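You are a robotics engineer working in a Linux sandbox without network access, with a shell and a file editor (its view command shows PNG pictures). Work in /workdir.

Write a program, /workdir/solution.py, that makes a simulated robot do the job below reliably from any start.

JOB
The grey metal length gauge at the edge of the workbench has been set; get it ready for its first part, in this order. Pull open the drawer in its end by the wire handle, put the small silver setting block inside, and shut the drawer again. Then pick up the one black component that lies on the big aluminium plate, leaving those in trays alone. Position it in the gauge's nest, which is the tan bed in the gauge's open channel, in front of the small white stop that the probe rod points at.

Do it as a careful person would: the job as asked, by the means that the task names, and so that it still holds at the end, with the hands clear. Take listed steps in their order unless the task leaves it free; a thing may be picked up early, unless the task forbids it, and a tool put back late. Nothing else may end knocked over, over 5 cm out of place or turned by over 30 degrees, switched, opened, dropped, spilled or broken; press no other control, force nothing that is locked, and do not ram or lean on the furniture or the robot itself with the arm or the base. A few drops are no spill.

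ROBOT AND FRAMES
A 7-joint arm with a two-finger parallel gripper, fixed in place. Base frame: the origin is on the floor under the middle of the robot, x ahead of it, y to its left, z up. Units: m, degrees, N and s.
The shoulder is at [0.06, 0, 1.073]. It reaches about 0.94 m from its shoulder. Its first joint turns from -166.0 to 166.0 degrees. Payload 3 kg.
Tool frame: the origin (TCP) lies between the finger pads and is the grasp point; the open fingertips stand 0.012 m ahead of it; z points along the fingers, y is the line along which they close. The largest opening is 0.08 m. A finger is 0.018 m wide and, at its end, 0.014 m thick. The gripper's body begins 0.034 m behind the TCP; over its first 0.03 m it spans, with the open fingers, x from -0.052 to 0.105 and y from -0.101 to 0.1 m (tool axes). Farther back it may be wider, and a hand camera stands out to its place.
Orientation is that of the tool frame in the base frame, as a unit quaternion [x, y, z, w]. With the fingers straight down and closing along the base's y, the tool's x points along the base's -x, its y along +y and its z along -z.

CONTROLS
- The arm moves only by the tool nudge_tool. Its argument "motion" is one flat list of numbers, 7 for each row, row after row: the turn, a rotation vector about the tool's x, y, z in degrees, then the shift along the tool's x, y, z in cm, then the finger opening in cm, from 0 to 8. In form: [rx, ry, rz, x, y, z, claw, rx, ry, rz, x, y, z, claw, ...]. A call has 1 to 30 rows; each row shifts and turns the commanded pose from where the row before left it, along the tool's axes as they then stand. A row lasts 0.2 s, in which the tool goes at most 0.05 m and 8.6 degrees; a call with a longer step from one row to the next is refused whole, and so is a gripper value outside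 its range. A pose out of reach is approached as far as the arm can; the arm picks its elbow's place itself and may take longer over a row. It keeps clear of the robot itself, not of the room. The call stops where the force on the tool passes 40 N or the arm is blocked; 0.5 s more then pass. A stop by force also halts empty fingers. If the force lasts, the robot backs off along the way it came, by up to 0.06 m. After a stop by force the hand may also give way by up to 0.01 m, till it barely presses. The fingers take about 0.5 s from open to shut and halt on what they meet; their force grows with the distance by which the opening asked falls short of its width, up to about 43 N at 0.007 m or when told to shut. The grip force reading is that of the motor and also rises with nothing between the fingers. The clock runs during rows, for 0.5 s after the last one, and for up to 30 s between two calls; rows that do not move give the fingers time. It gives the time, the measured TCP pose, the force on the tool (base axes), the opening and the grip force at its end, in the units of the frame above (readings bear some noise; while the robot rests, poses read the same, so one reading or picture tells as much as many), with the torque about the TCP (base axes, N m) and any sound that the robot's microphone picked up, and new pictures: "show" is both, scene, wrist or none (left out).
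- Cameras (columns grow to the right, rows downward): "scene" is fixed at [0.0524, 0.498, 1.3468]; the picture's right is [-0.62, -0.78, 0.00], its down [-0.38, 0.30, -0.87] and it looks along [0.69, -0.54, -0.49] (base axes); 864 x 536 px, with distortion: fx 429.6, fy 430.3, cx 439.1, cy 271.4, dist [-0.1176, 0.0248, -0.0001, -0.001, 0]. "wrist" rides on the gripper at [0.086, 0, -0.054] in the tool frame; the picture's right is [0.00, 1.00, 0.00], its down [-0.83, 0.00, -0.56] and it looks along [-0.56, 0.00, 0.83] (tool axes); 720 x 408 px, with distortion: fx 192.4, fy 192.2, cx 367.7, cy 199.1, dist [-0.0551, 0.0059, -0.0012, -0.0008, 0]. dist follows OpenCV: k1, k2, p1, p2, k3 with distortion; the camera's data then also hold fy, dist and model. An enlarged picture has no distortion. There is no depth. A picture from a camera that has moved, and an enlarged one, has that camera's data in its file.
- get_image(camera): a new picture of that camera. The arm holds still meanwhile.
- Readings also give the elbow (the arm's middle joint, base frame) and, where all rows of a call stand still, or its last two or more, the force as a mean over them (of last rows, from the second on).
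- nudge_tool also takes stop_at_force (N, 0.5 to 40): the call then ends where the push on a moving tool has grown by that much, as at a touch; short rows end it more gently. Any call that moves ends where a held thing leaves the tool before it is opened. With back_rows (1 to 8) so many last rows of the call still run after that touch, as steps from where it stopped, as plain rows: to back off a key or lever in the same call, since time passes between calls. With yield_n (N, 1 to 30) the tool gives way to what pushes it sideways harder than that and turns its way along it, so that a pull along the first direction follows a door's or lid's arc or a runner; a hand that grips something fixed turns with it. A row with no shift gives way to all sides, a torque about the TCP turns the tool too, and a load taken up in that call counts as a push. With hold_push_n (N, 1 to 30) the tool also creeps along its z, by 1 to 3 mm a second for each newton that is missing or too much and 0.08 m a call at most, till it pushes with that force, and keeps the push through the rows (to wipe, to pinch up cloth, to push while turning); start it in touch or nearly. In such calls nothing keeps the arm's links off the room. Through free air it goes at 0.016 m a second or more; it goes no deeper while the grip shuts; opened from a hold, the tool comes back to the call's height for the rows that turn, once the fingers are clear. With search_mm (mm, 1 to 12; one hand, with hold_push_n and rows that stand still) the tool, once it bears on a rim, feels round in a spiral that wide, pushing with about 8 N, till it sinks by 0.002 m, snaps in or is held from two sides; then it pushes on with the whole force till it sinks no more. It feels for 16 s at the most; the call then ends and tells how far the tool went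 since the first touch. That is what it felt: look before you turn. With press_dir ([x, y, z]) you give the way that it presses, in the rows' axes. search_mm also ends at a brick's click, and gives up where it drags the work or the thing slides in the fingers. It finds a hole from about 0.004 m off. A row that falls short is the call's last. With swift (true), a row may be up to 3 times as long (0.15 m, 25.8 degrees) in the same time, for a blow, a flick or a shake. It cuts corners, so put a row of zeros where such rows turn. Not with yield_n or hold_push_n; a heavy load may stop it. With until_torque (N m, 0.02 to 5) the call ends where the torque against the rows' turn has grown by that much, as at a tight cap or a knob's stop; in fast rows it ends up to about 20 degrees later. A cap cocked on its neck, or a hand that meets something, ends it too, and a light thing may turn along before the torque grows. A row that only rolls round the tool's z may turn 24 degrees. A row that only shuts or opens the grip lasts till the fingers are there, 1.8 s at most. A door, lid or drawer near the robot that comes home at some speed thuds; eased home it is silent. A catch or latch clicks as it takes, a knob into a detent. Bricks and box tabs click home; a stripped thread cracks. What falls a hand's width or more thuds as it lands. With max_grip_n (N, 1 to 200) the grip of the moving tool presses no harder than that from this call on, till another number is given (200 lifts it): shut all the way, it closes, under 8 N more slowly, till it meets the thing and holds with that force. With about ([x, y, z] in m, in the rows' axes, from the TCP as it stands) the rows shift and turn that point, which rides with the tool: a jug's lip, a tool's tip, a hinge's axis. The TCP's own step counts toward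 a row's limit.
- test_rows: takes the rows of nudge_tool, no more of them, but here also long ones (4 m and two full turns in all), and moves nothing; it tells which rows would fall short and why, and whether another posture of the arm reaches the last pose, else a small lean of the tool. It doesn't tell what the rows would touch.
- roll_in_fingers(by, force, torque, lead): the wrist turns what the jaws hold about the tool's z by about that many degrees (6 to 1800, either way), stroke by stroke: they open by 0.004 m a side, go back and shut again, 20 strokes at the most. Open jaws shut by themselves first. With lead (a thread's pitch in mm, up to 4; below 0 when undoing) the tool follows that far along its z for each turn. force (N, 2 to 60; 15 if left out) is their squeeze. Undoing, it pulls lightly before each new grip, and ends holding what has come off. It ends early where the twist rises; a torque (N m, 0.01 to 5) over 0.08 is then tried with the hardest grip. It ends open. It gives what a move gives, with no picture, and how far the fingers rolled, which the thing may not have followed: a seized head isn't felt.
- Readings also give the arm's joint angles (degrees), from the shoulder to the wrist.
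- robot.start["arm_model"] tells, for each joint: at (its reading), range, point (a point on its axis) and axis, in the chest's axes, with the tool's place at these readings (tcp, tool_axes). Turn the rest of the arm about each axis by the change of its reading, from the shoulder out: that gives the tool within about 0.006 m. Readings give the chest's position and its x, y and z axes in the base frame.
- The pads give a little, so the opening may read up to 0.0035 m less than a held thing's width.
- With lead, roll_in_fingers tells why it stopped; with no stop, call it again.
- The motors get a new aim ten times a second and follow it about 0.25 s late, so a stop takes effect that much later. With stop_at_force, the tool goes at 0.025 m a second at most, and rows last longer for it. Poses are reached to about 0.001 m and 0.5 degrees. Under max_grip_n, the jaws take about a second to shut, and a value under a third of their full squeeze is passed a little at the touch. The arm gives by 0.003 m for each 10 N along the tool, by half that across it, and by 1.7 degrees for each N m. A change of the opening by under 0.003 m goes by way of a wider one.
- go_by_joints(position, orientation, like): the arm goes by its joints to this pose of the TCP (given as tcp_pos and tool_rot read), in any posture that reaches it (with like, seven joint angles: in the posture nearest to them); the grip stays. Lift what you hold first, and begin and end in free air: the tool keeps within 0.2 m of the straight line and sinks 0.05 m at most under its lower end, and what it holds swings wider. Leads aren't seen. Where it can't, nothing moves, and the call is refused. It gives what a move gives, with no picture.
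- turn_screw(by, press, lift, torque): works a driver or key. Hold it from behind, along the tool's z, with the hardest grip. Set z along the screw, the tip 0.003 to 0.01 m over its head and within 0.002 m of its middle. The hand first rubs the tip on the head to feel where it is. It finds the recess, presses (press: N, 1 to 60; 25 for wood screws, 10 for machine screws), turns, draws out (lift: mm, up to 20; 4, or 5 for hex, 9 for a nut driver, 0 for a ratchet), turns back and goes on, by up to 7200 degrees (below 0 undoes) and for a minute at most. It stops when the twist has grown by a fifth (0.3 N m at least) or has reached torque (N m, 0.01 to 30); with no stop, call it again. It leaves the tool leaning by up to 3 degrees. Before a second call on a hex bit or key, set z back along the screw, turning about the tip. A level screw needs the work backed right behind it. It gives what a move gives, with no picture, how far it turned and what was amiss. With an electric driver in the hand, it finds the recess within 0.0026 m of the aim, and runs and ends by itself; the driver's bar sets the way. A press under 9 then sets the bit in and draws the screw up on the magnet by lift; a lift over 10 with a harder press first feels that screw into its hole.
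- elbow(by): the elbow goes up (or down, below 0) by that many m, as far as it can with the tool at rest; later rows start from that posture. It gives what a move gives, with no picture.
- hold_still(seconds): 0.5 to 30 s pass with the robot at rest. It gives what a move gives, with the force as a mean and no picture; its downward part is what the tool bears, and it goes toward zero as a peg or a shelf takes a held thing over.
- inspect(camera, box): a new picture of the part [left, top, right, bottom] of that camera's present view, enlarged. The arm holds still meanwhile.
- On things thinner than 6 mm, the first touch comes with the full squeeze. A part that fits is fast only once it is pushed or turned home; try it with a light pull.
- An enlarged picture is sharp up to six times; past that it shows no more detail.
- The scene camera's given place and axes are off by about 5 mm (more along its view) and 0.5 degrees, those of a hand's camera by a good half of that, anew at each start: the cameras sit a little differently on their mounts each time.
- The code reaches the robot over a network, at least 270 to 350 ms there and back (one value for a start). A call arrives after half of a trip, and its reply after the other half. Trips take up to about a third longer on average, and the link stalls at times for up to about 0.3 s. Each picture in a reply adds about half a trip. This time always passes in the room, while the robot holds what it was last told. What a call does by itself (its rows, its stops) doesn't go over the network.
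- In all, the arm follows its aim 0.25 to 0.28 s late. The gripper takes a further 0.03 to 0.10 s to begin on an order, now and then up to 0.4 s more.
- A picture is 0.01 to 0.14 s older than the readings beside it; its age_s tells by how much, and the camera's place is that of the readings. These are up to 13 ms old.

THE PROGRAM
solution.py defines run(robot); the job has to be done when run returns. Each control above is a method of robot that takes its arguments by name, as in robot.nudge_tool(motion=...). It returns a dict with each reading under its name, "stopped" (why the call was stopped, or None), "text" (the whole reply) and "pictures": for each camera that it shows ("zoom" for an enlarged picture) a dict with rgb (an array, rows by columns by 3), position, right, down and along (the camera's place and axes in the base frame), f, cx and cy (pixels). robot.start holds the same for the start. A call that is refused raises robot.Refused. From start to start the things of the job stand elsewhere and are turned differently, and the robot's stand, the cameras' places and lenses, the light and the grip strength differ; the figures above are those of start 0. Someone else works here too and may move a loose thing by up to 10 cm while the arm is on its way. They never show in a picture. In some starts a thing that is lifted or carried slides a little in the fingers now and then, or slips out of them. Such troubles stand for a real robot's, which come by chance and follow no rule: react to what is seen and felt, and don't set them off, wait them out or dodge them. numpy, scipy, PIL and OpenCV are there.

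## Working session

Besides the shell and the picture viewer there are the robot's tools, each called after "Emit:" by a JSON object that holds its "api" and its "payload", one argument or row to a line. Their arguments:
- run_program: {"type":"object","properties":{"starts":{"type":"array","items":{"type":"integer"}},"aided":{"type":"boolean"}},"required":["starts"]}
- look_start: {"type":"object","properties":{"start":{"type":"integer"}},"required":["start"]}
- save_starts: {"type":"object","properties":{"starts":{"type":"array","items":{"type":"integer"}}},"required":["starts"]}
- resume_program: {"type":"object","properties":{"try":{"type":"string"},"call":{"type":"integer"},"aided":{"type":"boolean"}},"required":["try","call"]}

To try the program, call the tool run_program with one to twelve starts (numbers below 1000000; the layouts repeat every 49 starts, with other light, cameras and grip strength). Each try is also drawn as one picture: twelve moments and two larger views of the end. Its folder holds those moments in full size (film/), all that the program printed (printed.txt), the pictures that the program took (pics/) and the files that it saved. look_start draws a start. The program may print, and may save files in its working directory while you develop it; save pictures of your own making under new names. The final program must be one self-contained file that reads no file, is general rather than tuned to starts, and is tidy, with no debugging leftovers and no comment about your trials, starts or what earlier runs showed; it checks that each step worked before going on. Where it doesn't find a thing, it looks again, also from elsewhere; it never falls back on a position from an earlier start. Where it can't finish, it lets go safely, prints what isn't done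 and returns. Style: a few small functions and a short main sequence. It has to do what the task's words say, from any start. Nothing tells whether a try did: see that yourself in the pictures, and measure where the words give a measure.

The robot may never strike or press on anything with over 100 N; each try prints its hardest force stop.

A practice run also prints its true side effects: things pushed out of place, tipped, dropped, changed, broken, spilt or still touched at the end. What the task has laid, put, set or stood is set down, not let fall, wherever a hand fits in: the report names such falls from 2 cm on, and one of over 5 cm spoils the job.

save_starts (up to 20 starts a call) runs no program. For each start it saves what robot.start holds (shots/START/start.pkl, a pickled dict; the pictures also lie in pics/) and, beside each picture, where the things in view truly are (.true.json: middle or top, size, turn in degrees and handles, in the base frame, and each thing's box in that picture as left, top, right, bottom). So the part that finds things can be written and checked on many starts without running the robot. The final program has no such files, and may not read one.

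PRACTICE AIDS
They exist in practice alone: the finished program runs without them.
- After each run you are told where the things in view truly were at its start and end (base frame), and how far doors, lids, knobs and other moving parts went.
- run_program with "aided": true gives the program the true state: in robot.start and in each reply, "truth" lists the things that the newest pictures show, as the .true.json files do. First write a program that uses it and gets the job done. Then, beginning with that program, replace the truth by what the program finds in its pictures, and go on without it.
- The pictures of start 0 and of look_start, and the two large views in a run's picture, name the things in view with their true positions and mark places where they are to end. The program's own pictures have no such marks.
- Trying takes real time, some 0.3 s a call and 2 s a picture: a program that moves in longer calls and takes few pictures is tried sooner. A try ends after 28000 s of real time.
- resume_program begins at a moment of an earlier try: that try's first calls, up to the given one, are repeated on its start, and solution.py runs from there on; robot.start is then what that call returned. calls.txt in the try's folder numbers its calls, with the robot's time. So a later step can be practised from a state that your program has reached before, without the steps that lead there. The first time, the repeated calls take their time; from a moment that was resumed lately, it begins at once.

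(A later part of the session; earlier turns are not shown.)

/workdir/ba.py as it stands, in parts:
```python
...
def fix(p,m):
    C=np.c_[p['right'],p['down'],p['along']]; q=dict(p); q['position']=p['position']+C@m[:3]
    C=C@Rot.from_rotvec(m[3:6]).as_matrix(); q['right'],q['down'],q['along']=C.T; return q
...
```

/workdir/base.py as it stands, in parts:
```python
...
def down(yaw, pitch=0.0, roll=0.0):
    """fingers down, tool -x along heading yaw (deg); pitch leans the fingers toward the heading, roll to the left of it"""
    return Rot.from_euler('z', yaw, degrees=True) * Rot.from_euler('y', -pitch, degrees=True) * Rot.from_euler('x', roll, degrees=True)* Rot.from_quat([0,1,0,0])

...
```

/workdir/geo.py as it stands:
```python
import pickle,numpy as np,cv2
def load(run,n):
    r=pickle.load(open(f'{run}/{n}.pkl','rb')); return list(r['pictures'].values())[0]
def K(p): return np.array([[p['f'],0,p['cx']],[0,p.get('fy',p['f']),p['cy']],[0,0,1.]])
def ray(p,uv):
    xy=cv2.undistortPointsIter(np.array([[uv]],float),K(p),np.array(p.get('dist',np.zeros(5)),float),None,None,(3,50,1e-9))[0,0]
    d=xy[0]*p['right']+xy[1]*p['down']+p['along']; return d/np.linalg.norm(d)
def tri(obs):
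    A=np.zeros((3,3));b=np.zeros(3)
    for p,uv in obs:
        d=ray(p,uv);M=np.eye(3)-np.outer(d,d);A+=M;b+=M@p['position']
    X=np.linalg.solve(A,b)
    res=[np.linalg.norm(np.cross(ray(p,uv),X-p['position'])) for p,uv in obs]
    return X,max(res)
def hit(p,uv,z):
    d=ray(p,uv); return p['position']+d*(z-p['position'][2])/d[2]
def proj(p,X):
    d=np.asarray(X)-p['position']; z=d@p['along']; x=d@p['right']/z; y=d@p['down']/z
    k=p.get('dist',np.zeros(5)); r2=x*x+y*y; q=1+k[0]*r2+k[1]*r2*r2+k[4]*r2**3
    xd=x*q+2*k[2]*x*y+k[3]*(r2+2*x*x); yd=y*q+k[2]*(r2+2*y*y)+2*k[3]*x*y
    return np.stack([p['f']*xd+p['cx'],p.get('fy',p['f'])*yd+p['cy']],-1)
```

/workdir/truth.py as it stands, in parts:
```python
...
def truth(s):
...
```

View /workdir/v/a.png

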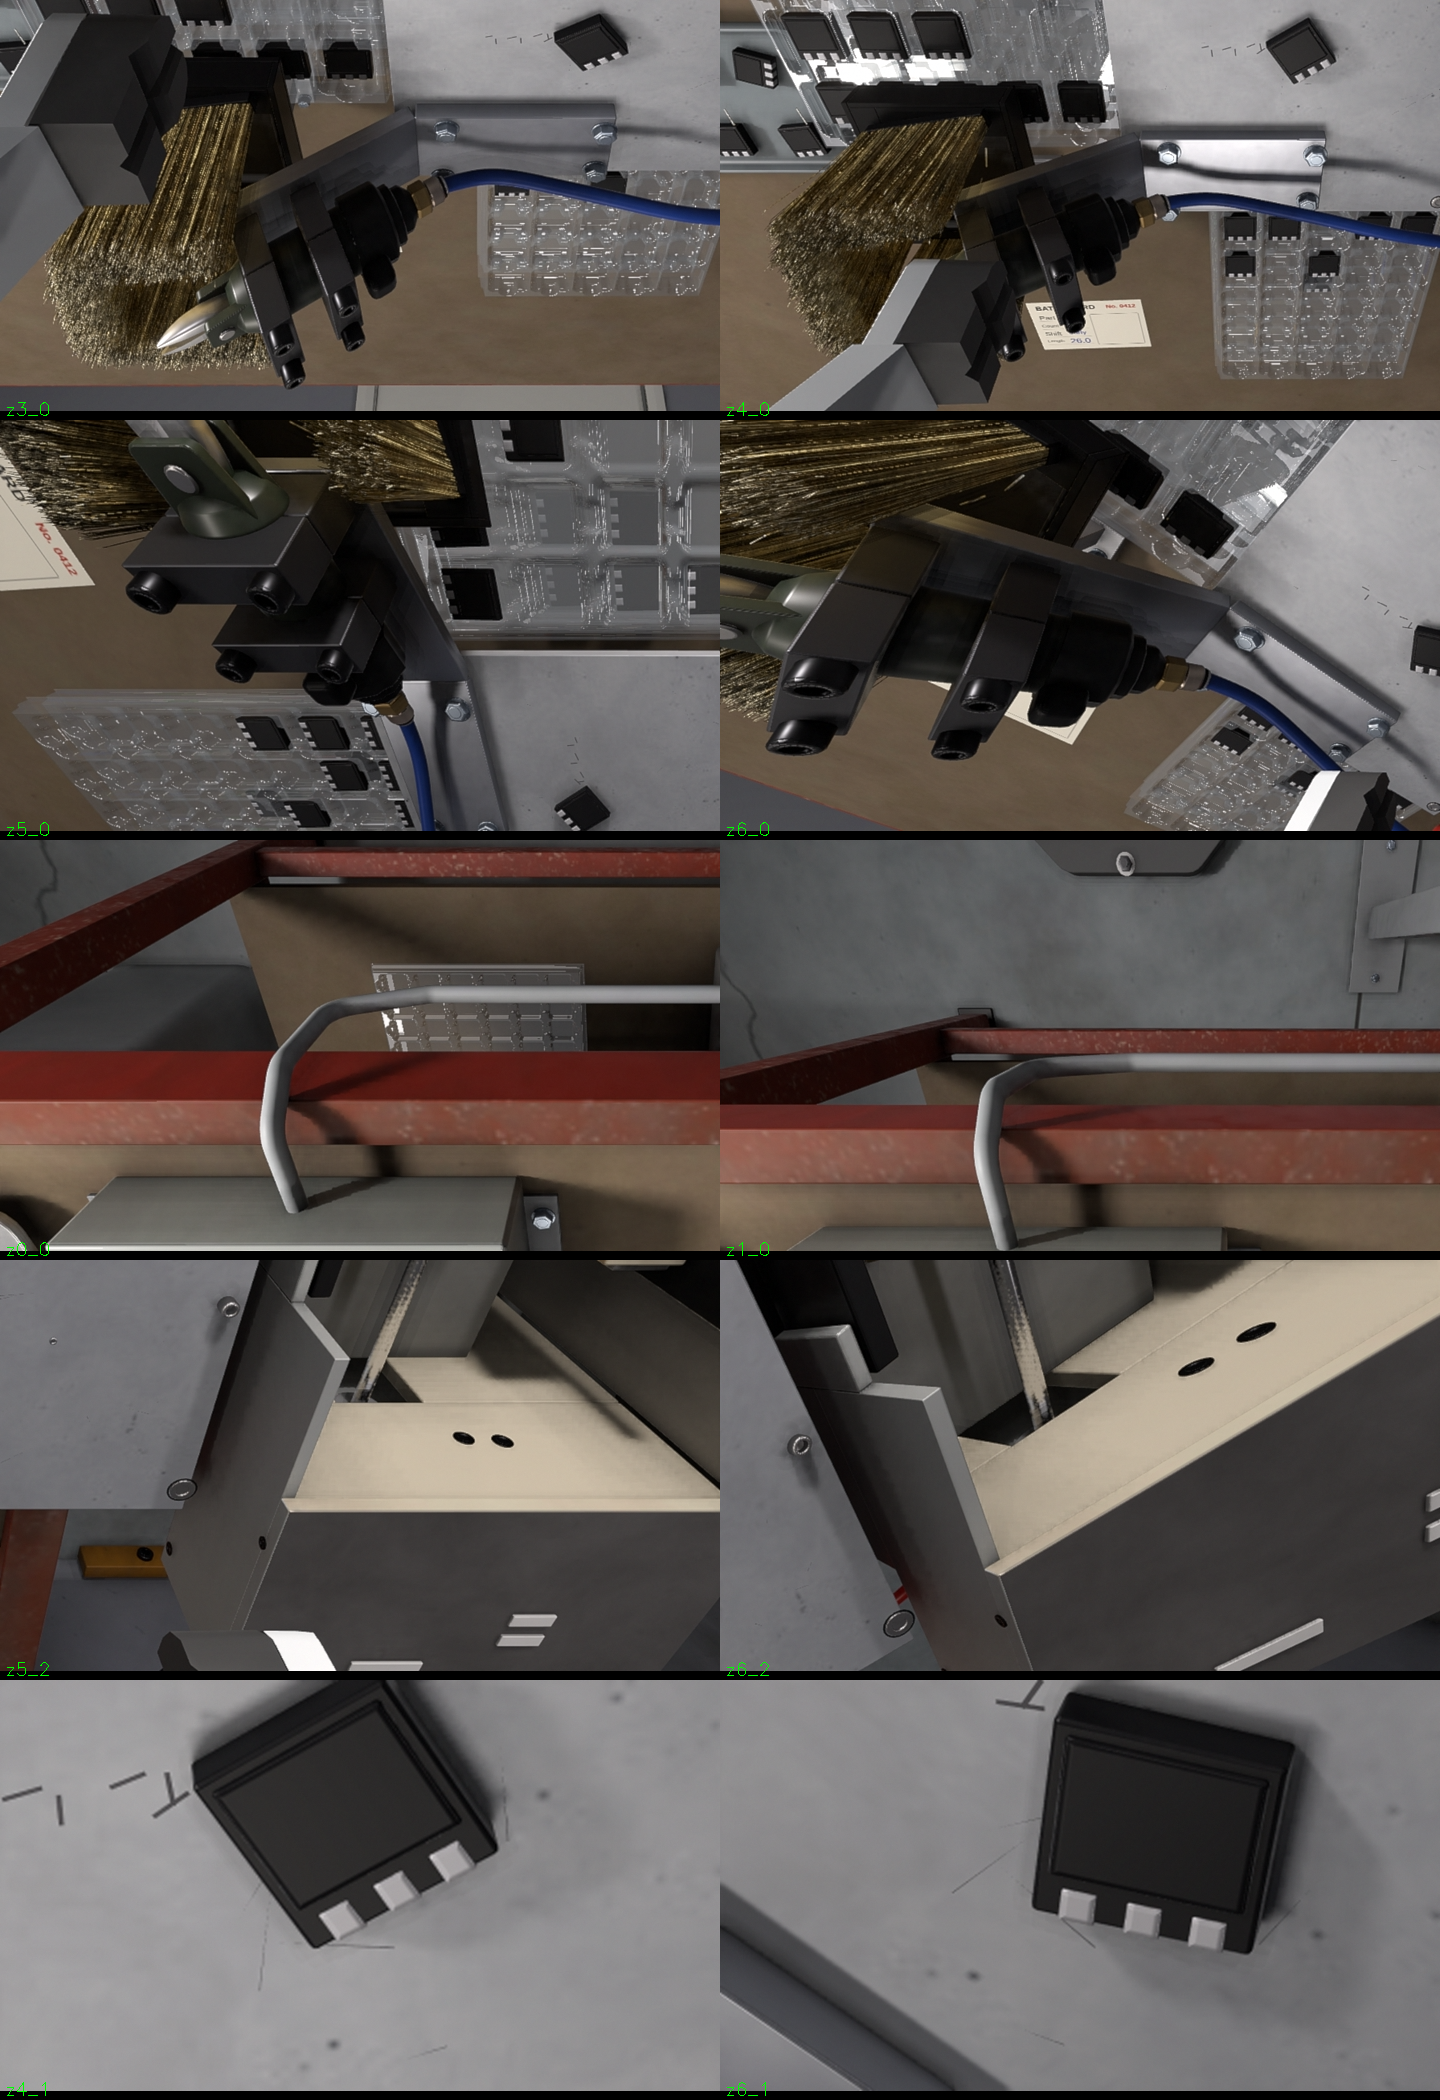

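```bash
cd /workdir; cat > ba3.py <<'E'
from ba import mount,fix,N,G
from geo import *
from scipy.optimize import least_squares
run='runs/012_start26'
L='z3_0 z4_0 z5_0 z6_0 z0_0 z1_0 z5_2 z6_2 z4_1 z6_1'.split()
cells={n:(720*(i%2),420*(i//2)) for i,n in enumerate(L)}
P={n:fix(load(run,n),mount) for n in L}
def T(name,**o):
    X,r=tri([(P[k],(u-cells[k][0],v-cells[k][1])) for k,(u,v) in o.items()]); print(f'{name:14s}',np.round(G.inv().apply(X-N)*1000,1),'res %.1f'%(r*1000))
def H(name,k,u,v,z): print(f'{name:14s}',np.round(G.inv().apply(hit(P[k],(u-cells[k][0],v-cells[k][1]),.832+z/1000)-N)*1000,1))
T('bolt1',z3_0=(446,130),z4_0=(1169,153),z5_0=(457,710),z6_0=(1250,638))
T('bolt2',z3_0=(604,131),z4_0=(1317,156),z6_0=(1378,728))
T('bracket far',z3_0=(616,112),z4_0=(1326,139),z6_0=(1395,718))
T('bracket near',z3_0=(417,112),z4_0=(1142,139),z5_0=(468,682),z6_0=(1235,606))
T('clampA scr1',z3_0=(285,350),z5_0=(265,598),z6_0=(810,688))
T('clampA scr2',z3_0=(293,381),z5_0=(146,600),z6_0=(795,748),z4_0=(1012,354))
T('clampB scr1',z3_0=(346,312),z5_0=(331,670),z6_0=(982,702),z4_0=(1064,280))
T('clampB scr2',z3_0=(355,345),z5_0=(231,673),z6_0=(953,752),z4_0=(1075,325))
T('hose start',z3_0=(447,184),z4_0=(1170,205),z5_0=(408,722),z6_0=(1207,680))
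T('ramp top',z3_0=(243,190),z4_0=(958,203),z6_0=(878,519))
T('brush base',z3_0=(250,104),z4_0=(985,117),z5_0=(460,496),z6_0=(1049,453))
T('brush top1',z3_0=(222,245),z4_0=(940,210),z5_0=(335,480))
T('brush top2',z3_0=(45,255),z4_0=(772,225))
T('holder',z3_0=(281,62),z4_0=(1012,90),z5_0=(490,527),z6_0=(1098,457))
T('nip pivot',z3_0=(227,335),z5_0=(177,475),z6_0=(728,632))
T('cable bend1',z0_0=(272,1128),z1_0=(987,1150))
T('cable bend2',z0_0=(283,1058),z1_0=(995,1085))
T('cable bend3',z0_0=(330,1012),z1_0=(1035,1070))
T('cable bend4',z0_0=(430,995),z1_0=(1135,1063))
T('box base',z0_0=(521,1178),z1_0=(1220,1228))
T('frame top edge',z0_0=(288,1101),z1_0=(1001,1130))
T('tower corner',z5_2=(289,1511),z6_2=(1000,1577))
T('grey high',z5_2=(337,1357),z6_2=(922,1400))
T('grey low',z5_2=(293,1301),z6_2=(864,1393))
T('washer',z5_2=(182,1489),z6_2=(899,1623))
H('plate far','z5_2',60,1509,33); H('plate near','z5_0',600,654,33); H('plate right','z4_0',1400,210,33)
T('c1',z4_1=(194,1783),z6_1=(1055,1722)); T('c2',z4_1=(315,1947),z6_1=(1032,1908)); T('c3',z4_1=(497,1850),z6_1=(1252,1953))
T('t1',z4_1=(341,1922),z6_1=(1078,1906));T('t2',z4_1=(397,1891),z6_1=(1142,1919));T('t3',z4_1=(452,1861),z6_1=(1207,1934))
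for u,v in((520,178),(600,196),(700,215)): H('hose z60','z3_0',u,v,60)
E
python3 ba3.py
```

```text
bolt1          [ -13.4 -312.7   41.5] res 0.3
bolt2          [  64.2 -315.5   40.8] res 0.7
bracket far    [  69.5 -309.8   33.8] res 0.8
bracket near   [ -27.2 -305.2   37.5] res 0.9
clampA scr1    [ -74.3 -315.4  131.4] res 0.8
clampA scr2    [ -74.6 -349.1  131.3] res 0.7
clampB scr1    [ -51.3 -315.6  117.7] res 1.0
clampB scr2    [ -50.9 -349.1  117.7] res 0.5
hose start     [ -12.9 -331.4   58.8] res 1.4
ramp top       [-108.1 -313.4   76.5] res 6.8
brush base     [-102.9 -286.5   44.7] res 0.9
brush top1     [-104.5 -299.9   98.9] res 4.1
brush top2     [-173.5 -297.6  104.6] res 0.4
holder         [ -93.4 -281.9   29.7] res 5.7
nip pivot      [-102.6 -334.7  118.7] res 1.0
cable bend1    [-508.4  -81.2  -28.7] res 0.0
cable bend2    [-508.5  -59.8  -54.4] res 0.3
cable bend3    [-507.7  -62.4 -109.3] res 0.1
cable bend4    [-457.7  -61.  -127.3] res 1.1
box base       [-406.6 -130.   -54.4] res 1.7
frame top edge [-506.6  -76.8  -44.2] res 0.1
tower corner   [111.4 -54.4  70.1] res 0.1
grey high      [ 59.3 -54.8  65.2] res 0.3
grey low       [ 61.5 -52.2  33. ] res 0.3
washer         [135.6 -68.7  34.5] res 0.1
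plate far      [ 146.6 -108.4   33. ]
plate near     [ -39.9 -235.2   33. ]
plate right    [ 118.3 -364.2   33. ]
c1             [  35.5 -248.2   41.1] res 0.5
c2             [  50.2 -271.4   37.9] res 0.3
c3             [  69.6 -258.    38.2] res 0.0
t1             [  53.  -267.6   38.1] res 0.0
t2             [  59.1 -264.2   37.2] res 0.1
t3             [  64.7 -259.7   38. ] res 0.2
hose z60       [  21.9 -322.6   60. ]
hose z60       [  61.2 -339.1   60. ]
hose z60       [ 112.8 -357.4   60. ]
```

```bash
cd /workdir
cat > stat1.py <<'E'
from geo import *; from truth import *
from scipy.spatial.transform import Rotation as Rot
PAT=dict(cover=(-265,-100,-45,95,1),sticker=(-88,-84,20,32,1),bed=(-20,20,-18,18,0),floorR=(-60,90,-38,-28,-8),floorL=(-60,90,28,38,-8),floorN=(-68,-56,-35,35,-8),floorF=(55,95,-35,35,-8),cream=(-60,50,50,64,20),plate=(-30,140,-290,-80,33),towertop=(118,160,-45,80,70),left=(-260,-90,115,135,1),front=(-330,-310,0,95,1),lwall=(-20,55,71,76,48),tray=(-210,-60,-250,-70,10))
rows={k:[] for k in PAT}; ys=[]
for s in range(49):
    T=truth(s); d=pickle.load(open(f'shots/{s}/start.pkl','rb'))
    ax=np.array(T['gauge drawer']['axis']); yaw=np.arctan2(-ax[1],-ax[0]); N=np.array(T['gauge nest']['top']); G=Rot.from_euler('z',yaw)
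    p=d['pictures']['wrist']; im=p['rgb'].astype('f4')+8; v={}
    for k,(x0,x1,y0,y1,z) in PAT.items():
        x,y=np.meshgrid(np.linspace(x0,x1,8),np.linspace(y0,y1,8)); uv=proj(p,G.apply(np.c_[x.ravel(),y.ravel(),x.ravel()*0+z]/1000)+N).round().astype(int)
        ok=(uv[:,0]>=0)&(uv[:,0]<720)&(uv[:,1]>=0)&(uv[:,1]<245)
        if ok.mean()>.5: c=np.median(im[uv[ok,1],uv[ok,0]],0); v[k]=np.array([np.log(c.mean()),np.log(c[0]/c[2]),np.log(c[1]/c[2])])
    if 'cover' in v:
        for k in v: rows[k].append(v[k]-(v['cover'] if k!='cover' else 0))
for k,r in rows.items(): print(f'{k:9s}',len(r),*[np.percentile(np.array(r)[:,i],[10,50,90]).round(2) for i in range(3)])
E
python3 stat1.py
```

```text
cover     37 [4.39 4.62 4.85] [-0.11 -0.04  0.04] [-0.08 -0.02  0.01]
sticker   33 [-0.07  0.04  0.2 ] [0.78 1.22 1.68] [0.58 0.96 1.4 ]
bed       25 [-0.13 -0.04  0.05] [0.4  0.43 0.45] [0.24 0.26 0.29]
floorR    25 [-0.82 -0.65 -0.51] [0.08 0.12 0.16] [0.06 0.08 0.11]
floorL    27 [-0.73 -0.49 -0.23] [0.13 0.16 0.21] [0.09 0.1  0.15]
floorN    30 [-0.8  -0.68 -0.51] [0.09 0.12 0.18] [0.06 0.08 0.12]
floorF    21 [-0.6  -0.51 -0.38] [0.11 0.15 0.17] [0.07 0.1  0.12]
cream     25 [-0.75  0.23  0.33] [0.18 0.22 0.23] [0.12 0.14 0.16]
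plate     15 [0.06 0.11 0.31] [-0.01  0.    0.02] [-0.01 -0.    0.01]
towertop  11 [-0.58 -0.52 -0.44] [0.06 0.07 0.08] [0.03 0.03 0.05]
left      31 [-0.68 -0.45 -0.18] [-0.02 -0.01  0.01] [-0.    0.01  0.02]
front     30 [-0.74 -0.43 -0.03] [0.01 0.14 0.4 ] [0.   0.05 0.19]
lwall     19 [-1.63 -1.45 -0.77] [0.06 0.11 0.2 ] [0.01 0.05 0.11]
tray      20 [0.03 0.09 0.21] [-0.01  0.01  0.02] [-0.01  0.    0.02]
```

```bash
cd /workdir && ls && cat base.py geo.py
```

```text
ba.py
ba2.py
ba3.py
base.py
ex1.py
ex2.py
ex3.py
ex4.py
ex5.py
ex6.py
geo.py
kin.py
mont.py
pics
reach.py
reach2.py
runs
shots
show.py
solution.py
start0
stat1.py
tab.py
truth.py
v
import pickle
import numpy as np, cv2
from scipy.spatial.transform import Rotation as Rot

def down(yaw, pitch=0.0, roll=0.0):
    """fingers down, tool -x along heading yaw (deg); pitch leans the fingers toward the heading, roll to the left of it"""
    return Rot.from_euler('z', yaw, degrees=True) * Rot.from_euler('y', -pitch, degrees=True) * Rot.from_euler('x', roll, degrees=True)* Rot.from_quat([0,1,0,0])

class Arm:
    def __init__(s, robot):
        s.robot=robot; s.r=robot.start; s.claw=min(.08,s.r['gripper_width']); s.sync()
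    @property
    def p(s): return np.array(s.r['tcp_pos'])
    @property
    def R(s): return Rot.from_quat(s.r['tool_rot'])
    def sync(s): s.cp,s.cR=s.p,s.R
    def rows(s,p,R,claw,step=0.04,turn=8.0):
        p0,R0=s.cp,s.cR
        rv=(R0.inv()*R).as_rotvec(degrees=True)
        n=max(1,int(np.ceil(max(np.linalg.norm(p-p0)/step,np.linalg.norm(rv)/turn))))
        out=[]
        for i in range(n):
            Ri=R0*Rot.from_rotvec(rv*i/n,degrees=True)
            out.append([*(rv/n),*(Ri.inv().apply(p-p0)/n*100),claw*100])
        return out
    def go(s,p=None,R=None,claw=None,step=0.04,tag='go',**kw):
        if claw is not None: s.claw=claw
        p=s.cp if p is None else np.array(p,float); R=s.cR if R is None else R
        rows=s.rows(p,R,s.claw,step)
        for i in range(0,len(rows),30):
            s.r=s.robot.nudge_tool(motion=[float(x) for r in rows[i:i+30] for x in r],**kw)
            if s.r['stopped']: break
        err=s.p-p; ang=np.degrees((s.R.inv()*R).magnitude())
        s.cp,s.cR=p,R
        if s.r['stopped'] or np.linalg.norm(err)>.005 or ang>2: s.sync()
        print(tag,np.round(p,4),'err',np.round(err*1000,1),round(ang,1),'F',s.r['contact_force'],'w',s.r['gripper_width'],s.r['finger_force'],s.r['stopped'],np.round(s.r.get('joint angles')).astype(int), s.r.get('sound',''))
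        return s.r
    def save(s,r,name):
        pickle.dump(r,open(f'{name}.pkl','wb'))
    def zoom(s,X,size,name):
        c=dict(s.robot.start['pictures']['wrist']); R0=Rot.from_quat(s.robot.start['tool_rot']); D=s.R*R0.inv()
        c['position']=s.p+D.apply(c['position']-s.robot.start['tcp_pos'])
        for k in('right','down','along'): c[k]=D.apply(c[k])
        u=proj(c,X); h=size/np.linalg.norm(X-c['position'])*c['f']/2
        box=[max(0,u[0]-h*1.6),max(0,u[1]-h*.9),min(720,u[0]+h*1.6),min(408,u[1]+h*.9)]
        r=s.robot.inspect(camera='wrist',box=[int(b) for b in box]); r['pose']=(s.p,s.R.as_quat()); r['w']=s.r['gripper_width']; s.save(r,name); return r
    def shot(s,name):
        r=s.robot.get_image(camera='wrist'); r['pose']=(s.p,s.R.as_quat()); s.save(r,name); return r
def gauge_truth(truth):
    T={t['name']:t for t in (truth if isinstance(truth,list) else truth['things'])}
    n=T['gauge nest']; ax=T['gauge drawer']['axis']; return np.array(n['top']),np.degrees(np.arctan2(-ax[1],-ax[0]))
import pickle,numpy as np,cv2
def load(run,n):
    r=pickle.load(open(f'{run}/{n}.pkl','rb')); return list(r['pictures'].values())[0]
def K(p): return np.array([[p['f'],0,p['cx']],[0,p.get('fy',p['f']),p['cy']],[0,0,1.]])
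def ray(p,uv):
    xy=cv2.undistortPointsIter(np.array([[uv]],float),K(p),np.array(p.get('dist',np.zeros(5)),float),None,None,(3,50,1e-9))[0,0]
    d=xy[0]*p['right']+xy[1]*p['down']+p['along']; return d/np.linalg.norm(d)
def tri(obs):
    A=np.zeros((3,3));b=np.zeros(3)
    for p,uv in obs:
        d=ray(p,uv);M=np.eye(3)-np.outer(d,d);A+=M;b+=M@p['position']
    X=np.linalg.solve(A,b)
    res=[np.linalg.norm(np.cross(ray(p,uv),X-p['position'])) for p,uv in obs]
    return X,max(res)
def hit(p,uv,z):
    d=ray(p,uv); return p['position']+d*(z-p['position'][2])/d[2]
def proj(p,X):
    d=np.asarray(X)-p['position']; z=d@p['along']; x=d@p['right']/z; y=d@p['down']/z
    k=p.get('dist',np.zeros(5)); r2=x*x+y*y; q=1+k[0]*r2+k[1]*r2*r2+k[4]*r2**3
    xd=x*q+2*k[2]*x*y+k[3]*(r2+2*x*x); yd=y*q+k[2]*(r2+2*y*y)+2*k[3]*x*y
    return np.stack([p['f']*xd+p['cx'],p.get('fy',p['f'])*yd+p['cy']],-1)
```

```bash
cd /workdir && cat kin.py reach2.py truth.py ba.py show.py mont.py stat1.py; nproc; free -g
```

```text
import numpy as np, cv2
from scipy.spatial.transform import Rotation as Rot
class Kin:
    def __init__(s,start):
        m=start['arm_model']; c=np.array(start['chest position'])
        s.at=np.array(m['at']); s.range=np.array(m['range']); s.point=np.array(m['point'])+c
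        s.axis=np.array(m['axis']); s.axis/=np.linalg.norm(s.axis,axis=1)[:,None]
        s.tcp=np.array(m['tcp'])+c; s.R=np.array(m['tool_axes']).T
    def fk(s,q):
        R=np.eye(3); t=np.zeros(3); P=[]; A=[]
        for a,p,d in zip(s.axis,s.point,np.radians(q-s.at)):
            P.append(R@p+t); A.append(R@a)
            r=cv2.Rodrigues(a*d)[0]; t=t+R@(p-r@p); R=R@r
        return R@s.tcp+t,R@s.R,np.array(P),np.array(A)
    def ik(s,p,R,q,it=150,margin=3):
        q=np.array(q,float); R=R.as_matrix(); lo=s.range[:,0]+margin; hi=s.range[:,1]-margin; lo[3]=28
        for i in range(it):
            x,M,P,A=s.fk(q); e=np.r_[p-x,.2*cv2.Rodrigues(R@M.T)[0].ravel()]
            if np.linalg.norm(e)<2e-4: break
            J=np.vstack([np.cross(A,x-P).T,.2*A.T])
            for k in range(3):
                dq=np.degrees(J.T@np.linalg.solve(J@J.T+(1e-5+e@e*.5)*np.eye(6),e))
                bad=((q<=lo)&(dq<0))|((q>=hi)&(dq>0))
                if not bad.any(): break
                J[:,bad]=0
            q=np.clip(q+dq,lo,hi)
        return q,np.linalg.norm(e)
    def seed(s,p,R):
        az=np.degrees(np.arctan2(p[1],p[0]-.06)); x=-R.as_matrix()[:,0]; y=R.as_matrix()[:,1]; yaw=np.degrees(np.arctan2(y[1],y[0]))-90
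        return np.array([az,20,0,110,0,60,(az-yaw+225)%360-225])
from kin import *; from truth import *; from base import down
from scipy.optimize import least_squares
np.set_printoptions(linewidth=200)
def ik0(K,p,R,q0,j3=0):
    M=R.as_matrix()
    def f(q):
        x,m,_,_=K.fk(q); return np.r_[x-p,.2*cv2.Rodrigues(M@m.T)[0].ravel(),(q[2]-j3)*1e-3]
    s=least_squares(f,q0,method='lm'); return s.x,np.linalg.norm(s.fun)
def stands():
    seen=set()
    for s in range(49):
        T=truth(s); d=pickle.load(open(f'shots/{s}/start.pkl','rb')); K=Kin(d)
        ax=np.array(T['gauge drawer']['axis']); yaw=np.degrees(np.arctan2(-ax[1],-ax[0])); N=np.array(T['gauge nest']['top']); G=Rot.from_euler('z',yaw,degrees=True)
        sh=G.inv().apply([.06,0,0]-N); key=tuple(np.round(sh[:2],2))
        if key in seen: continue
        seen.add(key); yield s,K,N,G,yaw,sh
if __name__=='__main__':
  for s,K,N,G,yaw,sh in stands():
    if s not in(0,16,18,26,32,14,21,17,44,40): continue
    print(s,np.round(sh[:2],2))
    for phi in(0,15,30,40):
        R=down(yaw-90,0,30)*Rot.from_euler('y',phi,degrees=True); out=f'  phi {phi:3d} z{np.round(G.inv().apply(R.apply([0,0,1])),2)}'
        q=None
        for x in(-.3,-.37,-.44):
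            p=N+G.apply([x,.012,-.013])
            if q is None: q=K.seed(p,R); q[4]=70; q[5]=40; q[6]-=70
            q,e=ik0(K,p,R,q)
            ends=[p+R.apply([0,y,z]) for y in(-.1,.1) for z in(-.04,-.12)]
            out+=f' | {np.round(q).astype(int)}'+('!' if e>1e-3 else '')
        print(out,f'rh {min(np.linalg.norm(x[:2]-[.06,0]) for x in ends):.2f}')
import pickle,json,numpy as np
def truth(s):
    T={}
    for c in('scene','wrist'):
        for t in json.load(open(f'shots/{s}/pics/000_{c}.true.json'))['things']:
            k=t['name']
            if k=='finished component' and t['centre'][2]<0.85: continue
            T.setdefault(k,t)
    return T
from geo import *
from scipy.spatial.transform import Rotation as Rot
from scipy.optimize import least_squares
run='runs/008_start26'
cells={n:(720*(i%2),420*(i//2)) for L in(['z1_0','z6_0','z7_0','z9_0','z10_0','z2_0','z3_0','z4_0'],['z0_1','z1_1','z5_1','z6_1','z7_1','z8_1','z9_1','z10_1']) for i,n in enumerate(L)}
O={}
def T(name,**o): O[name]=[(k,(u-cells[k][0],v-cells[k][1])) for k,(u,v) in o.items()]
T('stop--',z1_0=(224,21),z6_0=(835,353),z7_0=(100,755),z9_0=(1359,535),z10_0=(590,1222))
T('stop-+',z1_0=(504,19),z6_0=(805,123),z7_0=(79,589),z9_0=(1331,781))
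T('stop+-',z1_0=(228,114),z6_0=(927,353),z7_0=(197,755),z9_0=(1253,536),z10_0=(546,1146))
T('stop++',z1_0=(501,114),z6_0=(909,121),z7_0=(184,589),z9_0=(1238,781))
T('bed-+',z6_0=(743,81),z9_0=(1384,776),z0_1=(398,16),z1_1=(1118,15))
T('bed++',z6_0=(1381,81),z9_0=(815,778),z10_0=(85,888),z0_1=(395,195),z1_1=(1108,212))
T('bed--',z6_0=(781,345),z9_0=(1422,498),z7_0=(43,722),z0_1=(265,16),z1_1=(990,15))
T('bed+-',z6_0=(1347,345),z9_0=(777,500),z7_0=(640,722),z0_1=(283,195),z1_1=(1002,212))
T('rail-out',z1_0=(240,330),z6_0=(1212,344),z9_0=(933,519),z10_0=(409,882))
T('rail-in',z1_0=(276,330),z6_0=(1214,315),z9_0=(936,560),z10_0=(374,899))
T('rail+in',z1_0=(453,330),z6_0=(1225,140),z9_0=(949,742),z10_0=(206,995))
T('rail+out',z1_0=(490,330),z6_0=(1227,102),z9_0=(951,773),z10_0=(173,1012))
T('tip--',z1_0=(289,376),z6_0=(1261,314),z9_0=(887,583),z10_0=(339,868))
T('tip-+',z1_0=(441,374),z6_0=(1270,166),z9_0=(902,740),z10_0=(195,952))
T('h1',z0_1=(382,365),z1_1=(1091,371),z5_1=(672,635),z6_1=(1333,633),z8_1=(779,1106),z9_1=(121,1512))
T('h2',z0_1=(411,369),z1_1=(1118,374),z5_1=(707,601),z6_1=(1348,604),z8_1=(806,1147),z9_1=(130,1539),z10_1=(887,1275))
T('Lw near in',z0_1=(553,180),z1_1=(1286,151),z5_1=(324,464),z6_1=(912,478),z7_1=(200,994),z9_1=(487,1636))
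T('Lw near out',z0_1=(571,180),z1_1=(1306,151),z5_1=(333,437),z6_1=(908,451),z9_1=(486,1647))
T('Lw far in',z0_1=(525,341),z1_1=(1232,338),z6_1=(1263,478),z9_1=(263,1636),z10_1=(850,1468))
T('Rw near in',z0_1=(191,133),z1_1=(919,111),z5_1=(128,790),z6_1=(945,762),z9_1=(528,1340),z7_1=(217,1152))
T('Rw far in',z0_1=(222,294),z1_1=(948,296),z5_1=(392,790),z9_1=(223,1340),z6_1=(1154,762))
T('cream near in',z0_1=(471,27),z5_1=(96,530),z6_1=(833,545),z9_1=(571,1550),z7_1=(107,977))
T('cream far in',z0_1=(452,257),z1_1=(1160,265),z5_1=(503,531),z6_1=(1178,545),z9_1=(294,1550),z8_1=(1069,1177))
T('Rg low',z0_1=(198,273),z1_1=(926,272),z9_1=(268,1313))
T('Rg high',z0_1=(187,377),z1_1=(915,371),z9_1=(165,1332),z7_1=(465,1241))
T('Lg high',z0_1=(571,381),z7_1=(527,1013),z10_1=(808,1517))
T('plate',z0_1=(113,121),z1_1=(843,96),z6_1=(940,797),z7_1=(209,1179),z10_1=(1339,1513))
T('pscrew',z0_1=(146,302),z1_1=(876,304),z6_1=(1153,811),z7_1=(447,1192))
T('sticker',z6_1=(809,580),z7_1=(76,972),z9_1=(612,1489))
N=np.array([0.605,0.173,0.832]); G=Rot.from_euler('z',45,degrees=True)
def fix(p,m):
    C=np.c_[p['right'],p['down'],p['along']]; q=dict(p); q['position']=p['position']+C@m[:3]
    C=C@Rot.from_rotvec(m[3:6]).as_matrix(); q['right'],q['down'],q['along']=C.T; return q
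P={n:load(run,n) for n in cells}
# automatic cover landmarks
def blob(p,X,r,kind):
    u=proj(p,X); s=r/((X-p['position'])@p['along'])*p['f']; h,w=p['rgb'].shape[:2]
    if not(s<u[0]<w-s and s<u[1]<h-s): return None
    im=p['rgb'].astype(float)
    if kind=='y': m=(im[...,0]-im[...,2]>70)
    else:
        g=im.mean(2); x,y=int(u[0]),int(u[1]); s=int(s); m=g<0.55*np.percentile(g[y-s:y+s,x-s:x+s],75)
    from scipy import ndimage as ni
    m=ni.binary_fill_holes(m); n,l,st,c=cv2.connectedComponentsWithStats(m.astype('u1'))
    ok=[i for i in range(1,n) if np.linalg.norm(c[i]-u)<s and 25<st[i,4]<(9 if kind=='y' else 2.5)*s*s]
    return tuple(c[max(ok,key=lambda i:st[i,4])]) if ok else None
for n in('z0_0','z5_0','z8_0','z11_0','z2_0','z3_0'):
    P[n]=load(run,n)
    for nm,X in dict(sticker=(-88,25,1),s1=(-79,97,1),s2=(-170,97,1),s3=(-264,97,1),s4=(-264,-50,1)).items():
        u=blob(P[n],N+G.apply(np.array(X)/1000),.009,'y' if nm=='sticker' else 'k')
        if u: O.setdefault(nm,[]).append((n,u))
O={k:v for k,v in O.items() if len(v)>1}
names=list(O); X0=np.array([tri([(P[k],u) for k,u in O[n]])[0] for n in names])
def res(v,split=False):
    Q={k:fix(p,v[:6]) for k,p in P.items()}; X=v[6:].reshape(-1,3)
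    r=[np.concatenate([(proj(Q[k],X[i])-u)/Q[k]['f']*200 for k,u in O[n]]) for i,n in enumerate(names)]
    return r if split else np.concatenate(r+[v[:3]/.003*.2,v[3:6]/.005*.2])
s=least_squares(res,np.r_[np.zeros(6),X0.ravel()],loss='soft_l1',f_scale=.3,x_scale=.001)
mount=s.x[:6]
if __name__=='__main__':
    print('mount',np.round(s.x[:3]*1000,2),np.degrees(s.x[3:6]).round(2))
    for n,X,r in zip(names,s.x[6:].reshape(-1,3),res(s.x,True)): print(f'{n:14s}',np.round(G.inv().apply(X-N)*1000,1),len(r)//2,'%.2f'%abs(r).max())
import sys,glob
from geo import *
from mont import mont
def M(run,names,out='v/a.png',cols=2,sc=1):
    ims=[]
    for n in names:
        im=load(run,n)['rgb'][...,::-1]; o=np.zeros((420,720,3),'u1'); h,w=im.shape[:2]; o[:min(h,420),:w]=im[:420,:720]
        cv2.putText(o,n,(5,415),0,.6,(0,255,0),1); ims.append(o)
    cv2.imwrite(out,mont(ims,cols,sc))
if __name__=='__main__': M(glob.glob('runs/'+sys.argv[1]+'*')[0],sys.argv[2:])
import pickle,cv2,numpy as np,sys
def mont(ims,cols,sc):
    ims=[cv2.resize(i,None,fx=sc,fy=sc,interpolation=cv2.INTER_AREA) for i in ims]
    while len(ims)%cols: ims.append(ims[0]*0)
    return np.vstack([np.hstack(ims[i:i+cols]) for i in range(0,len(ims),cols)])
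if __name__=='__main__':
  for cam in('scene','wrist'):
    for k,(a,b) in enumerate([(0,16),(16,32),(32,49)]):
        ims=[]
        for s in range(a,b):
            im=pickle.load(open(f'shots/{s}/start.pkl','rb'))['pictures'][cam]['rgb'][...,::-1].copy()
            cv2.putText(im,str(s),(10,40),0,1.3,(0,255,255),3); ims.append(im)
        cv2.imwrite(f'v/m_{cam}{k}.png',mont(ims,4,0.55 if cam=='scene' else .66))
from geo import *; from truth import *
from scipy.spatial.transform import Rotation as Rot
PAT=dict(cover=(-265,-100,-45,95,1),sticker=(-88,-84,20,32,1),bed=(-20,20,-18,18,0),floorR=(-60,90,-38,-28,-8),floorL=(-60,90,28,38,-8),floorN=(-68,-56,-35,35,-8),floorF=(55,95,-35,35,-8),cream=(-60,50,50,64,20),plate=(-30,140,-290,-80,33),towertop=(118,160,-45,80,70),left=(-260,-90,115,135,1),front=(-330,-310,0,95,1),lwall=(-20,55,71,76,48),tray=(-210,-60,-250,-70,10))
rows={k:[] for k in PAT}; ys=[]
for s in range(49):
    T=truth(s); d=pickle.load(open(f'shots/{s}/start.pkl','rb'))
    ax=np.array(T['gauge drawer']['axis']); yaw=np.arctan2(-ax[1],-ax[0]); N=np.array(T['gauge nest']['top']); G=Rot.from_euler('z',yaw)
    p=d['pictures']['wrist']; im=p['rgb'].astype('f4')+8; v={}
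    for k,(x0,x1,y0,y1,z) in PAT.items():
        x,y=np.meshgrid(np.linspace(x0,x1,8),np.linspace(y0,y1,8)); uv=proj(p,G.apply(np.c_[x.ravel(),y.ravel(),x.ravel()*0+z]/1000)+N).round().astype(int)
        ok=(uv[:,0]>=0)&(uv[:,0]<720)&(uv[:,1]>=0)&(uv[:,1]<245)
        if ok.mean()>.5: c=np.median(im[uv[ok,1],uv[ok,0]],0); v[k]=np.array([np.log(c.mean()),np.log(c[0]/c[2]),np.log(c[1]/c[2])])
    if 'cover' in v:
        for k in v: rows[k].append(v[k]-(v['cover'] if k!='cover' else 0))
for k,r in rows.items(): print(f'{k:9s}',len(r),*[np.percentile(np.array(r)[:,i],[10,50,90]).round(2) for i in range(3)])
2
               total        used        free      shared  buff/cache   available
Mem:               3           0           3           0           0           3
Swap:              0           0           0
```

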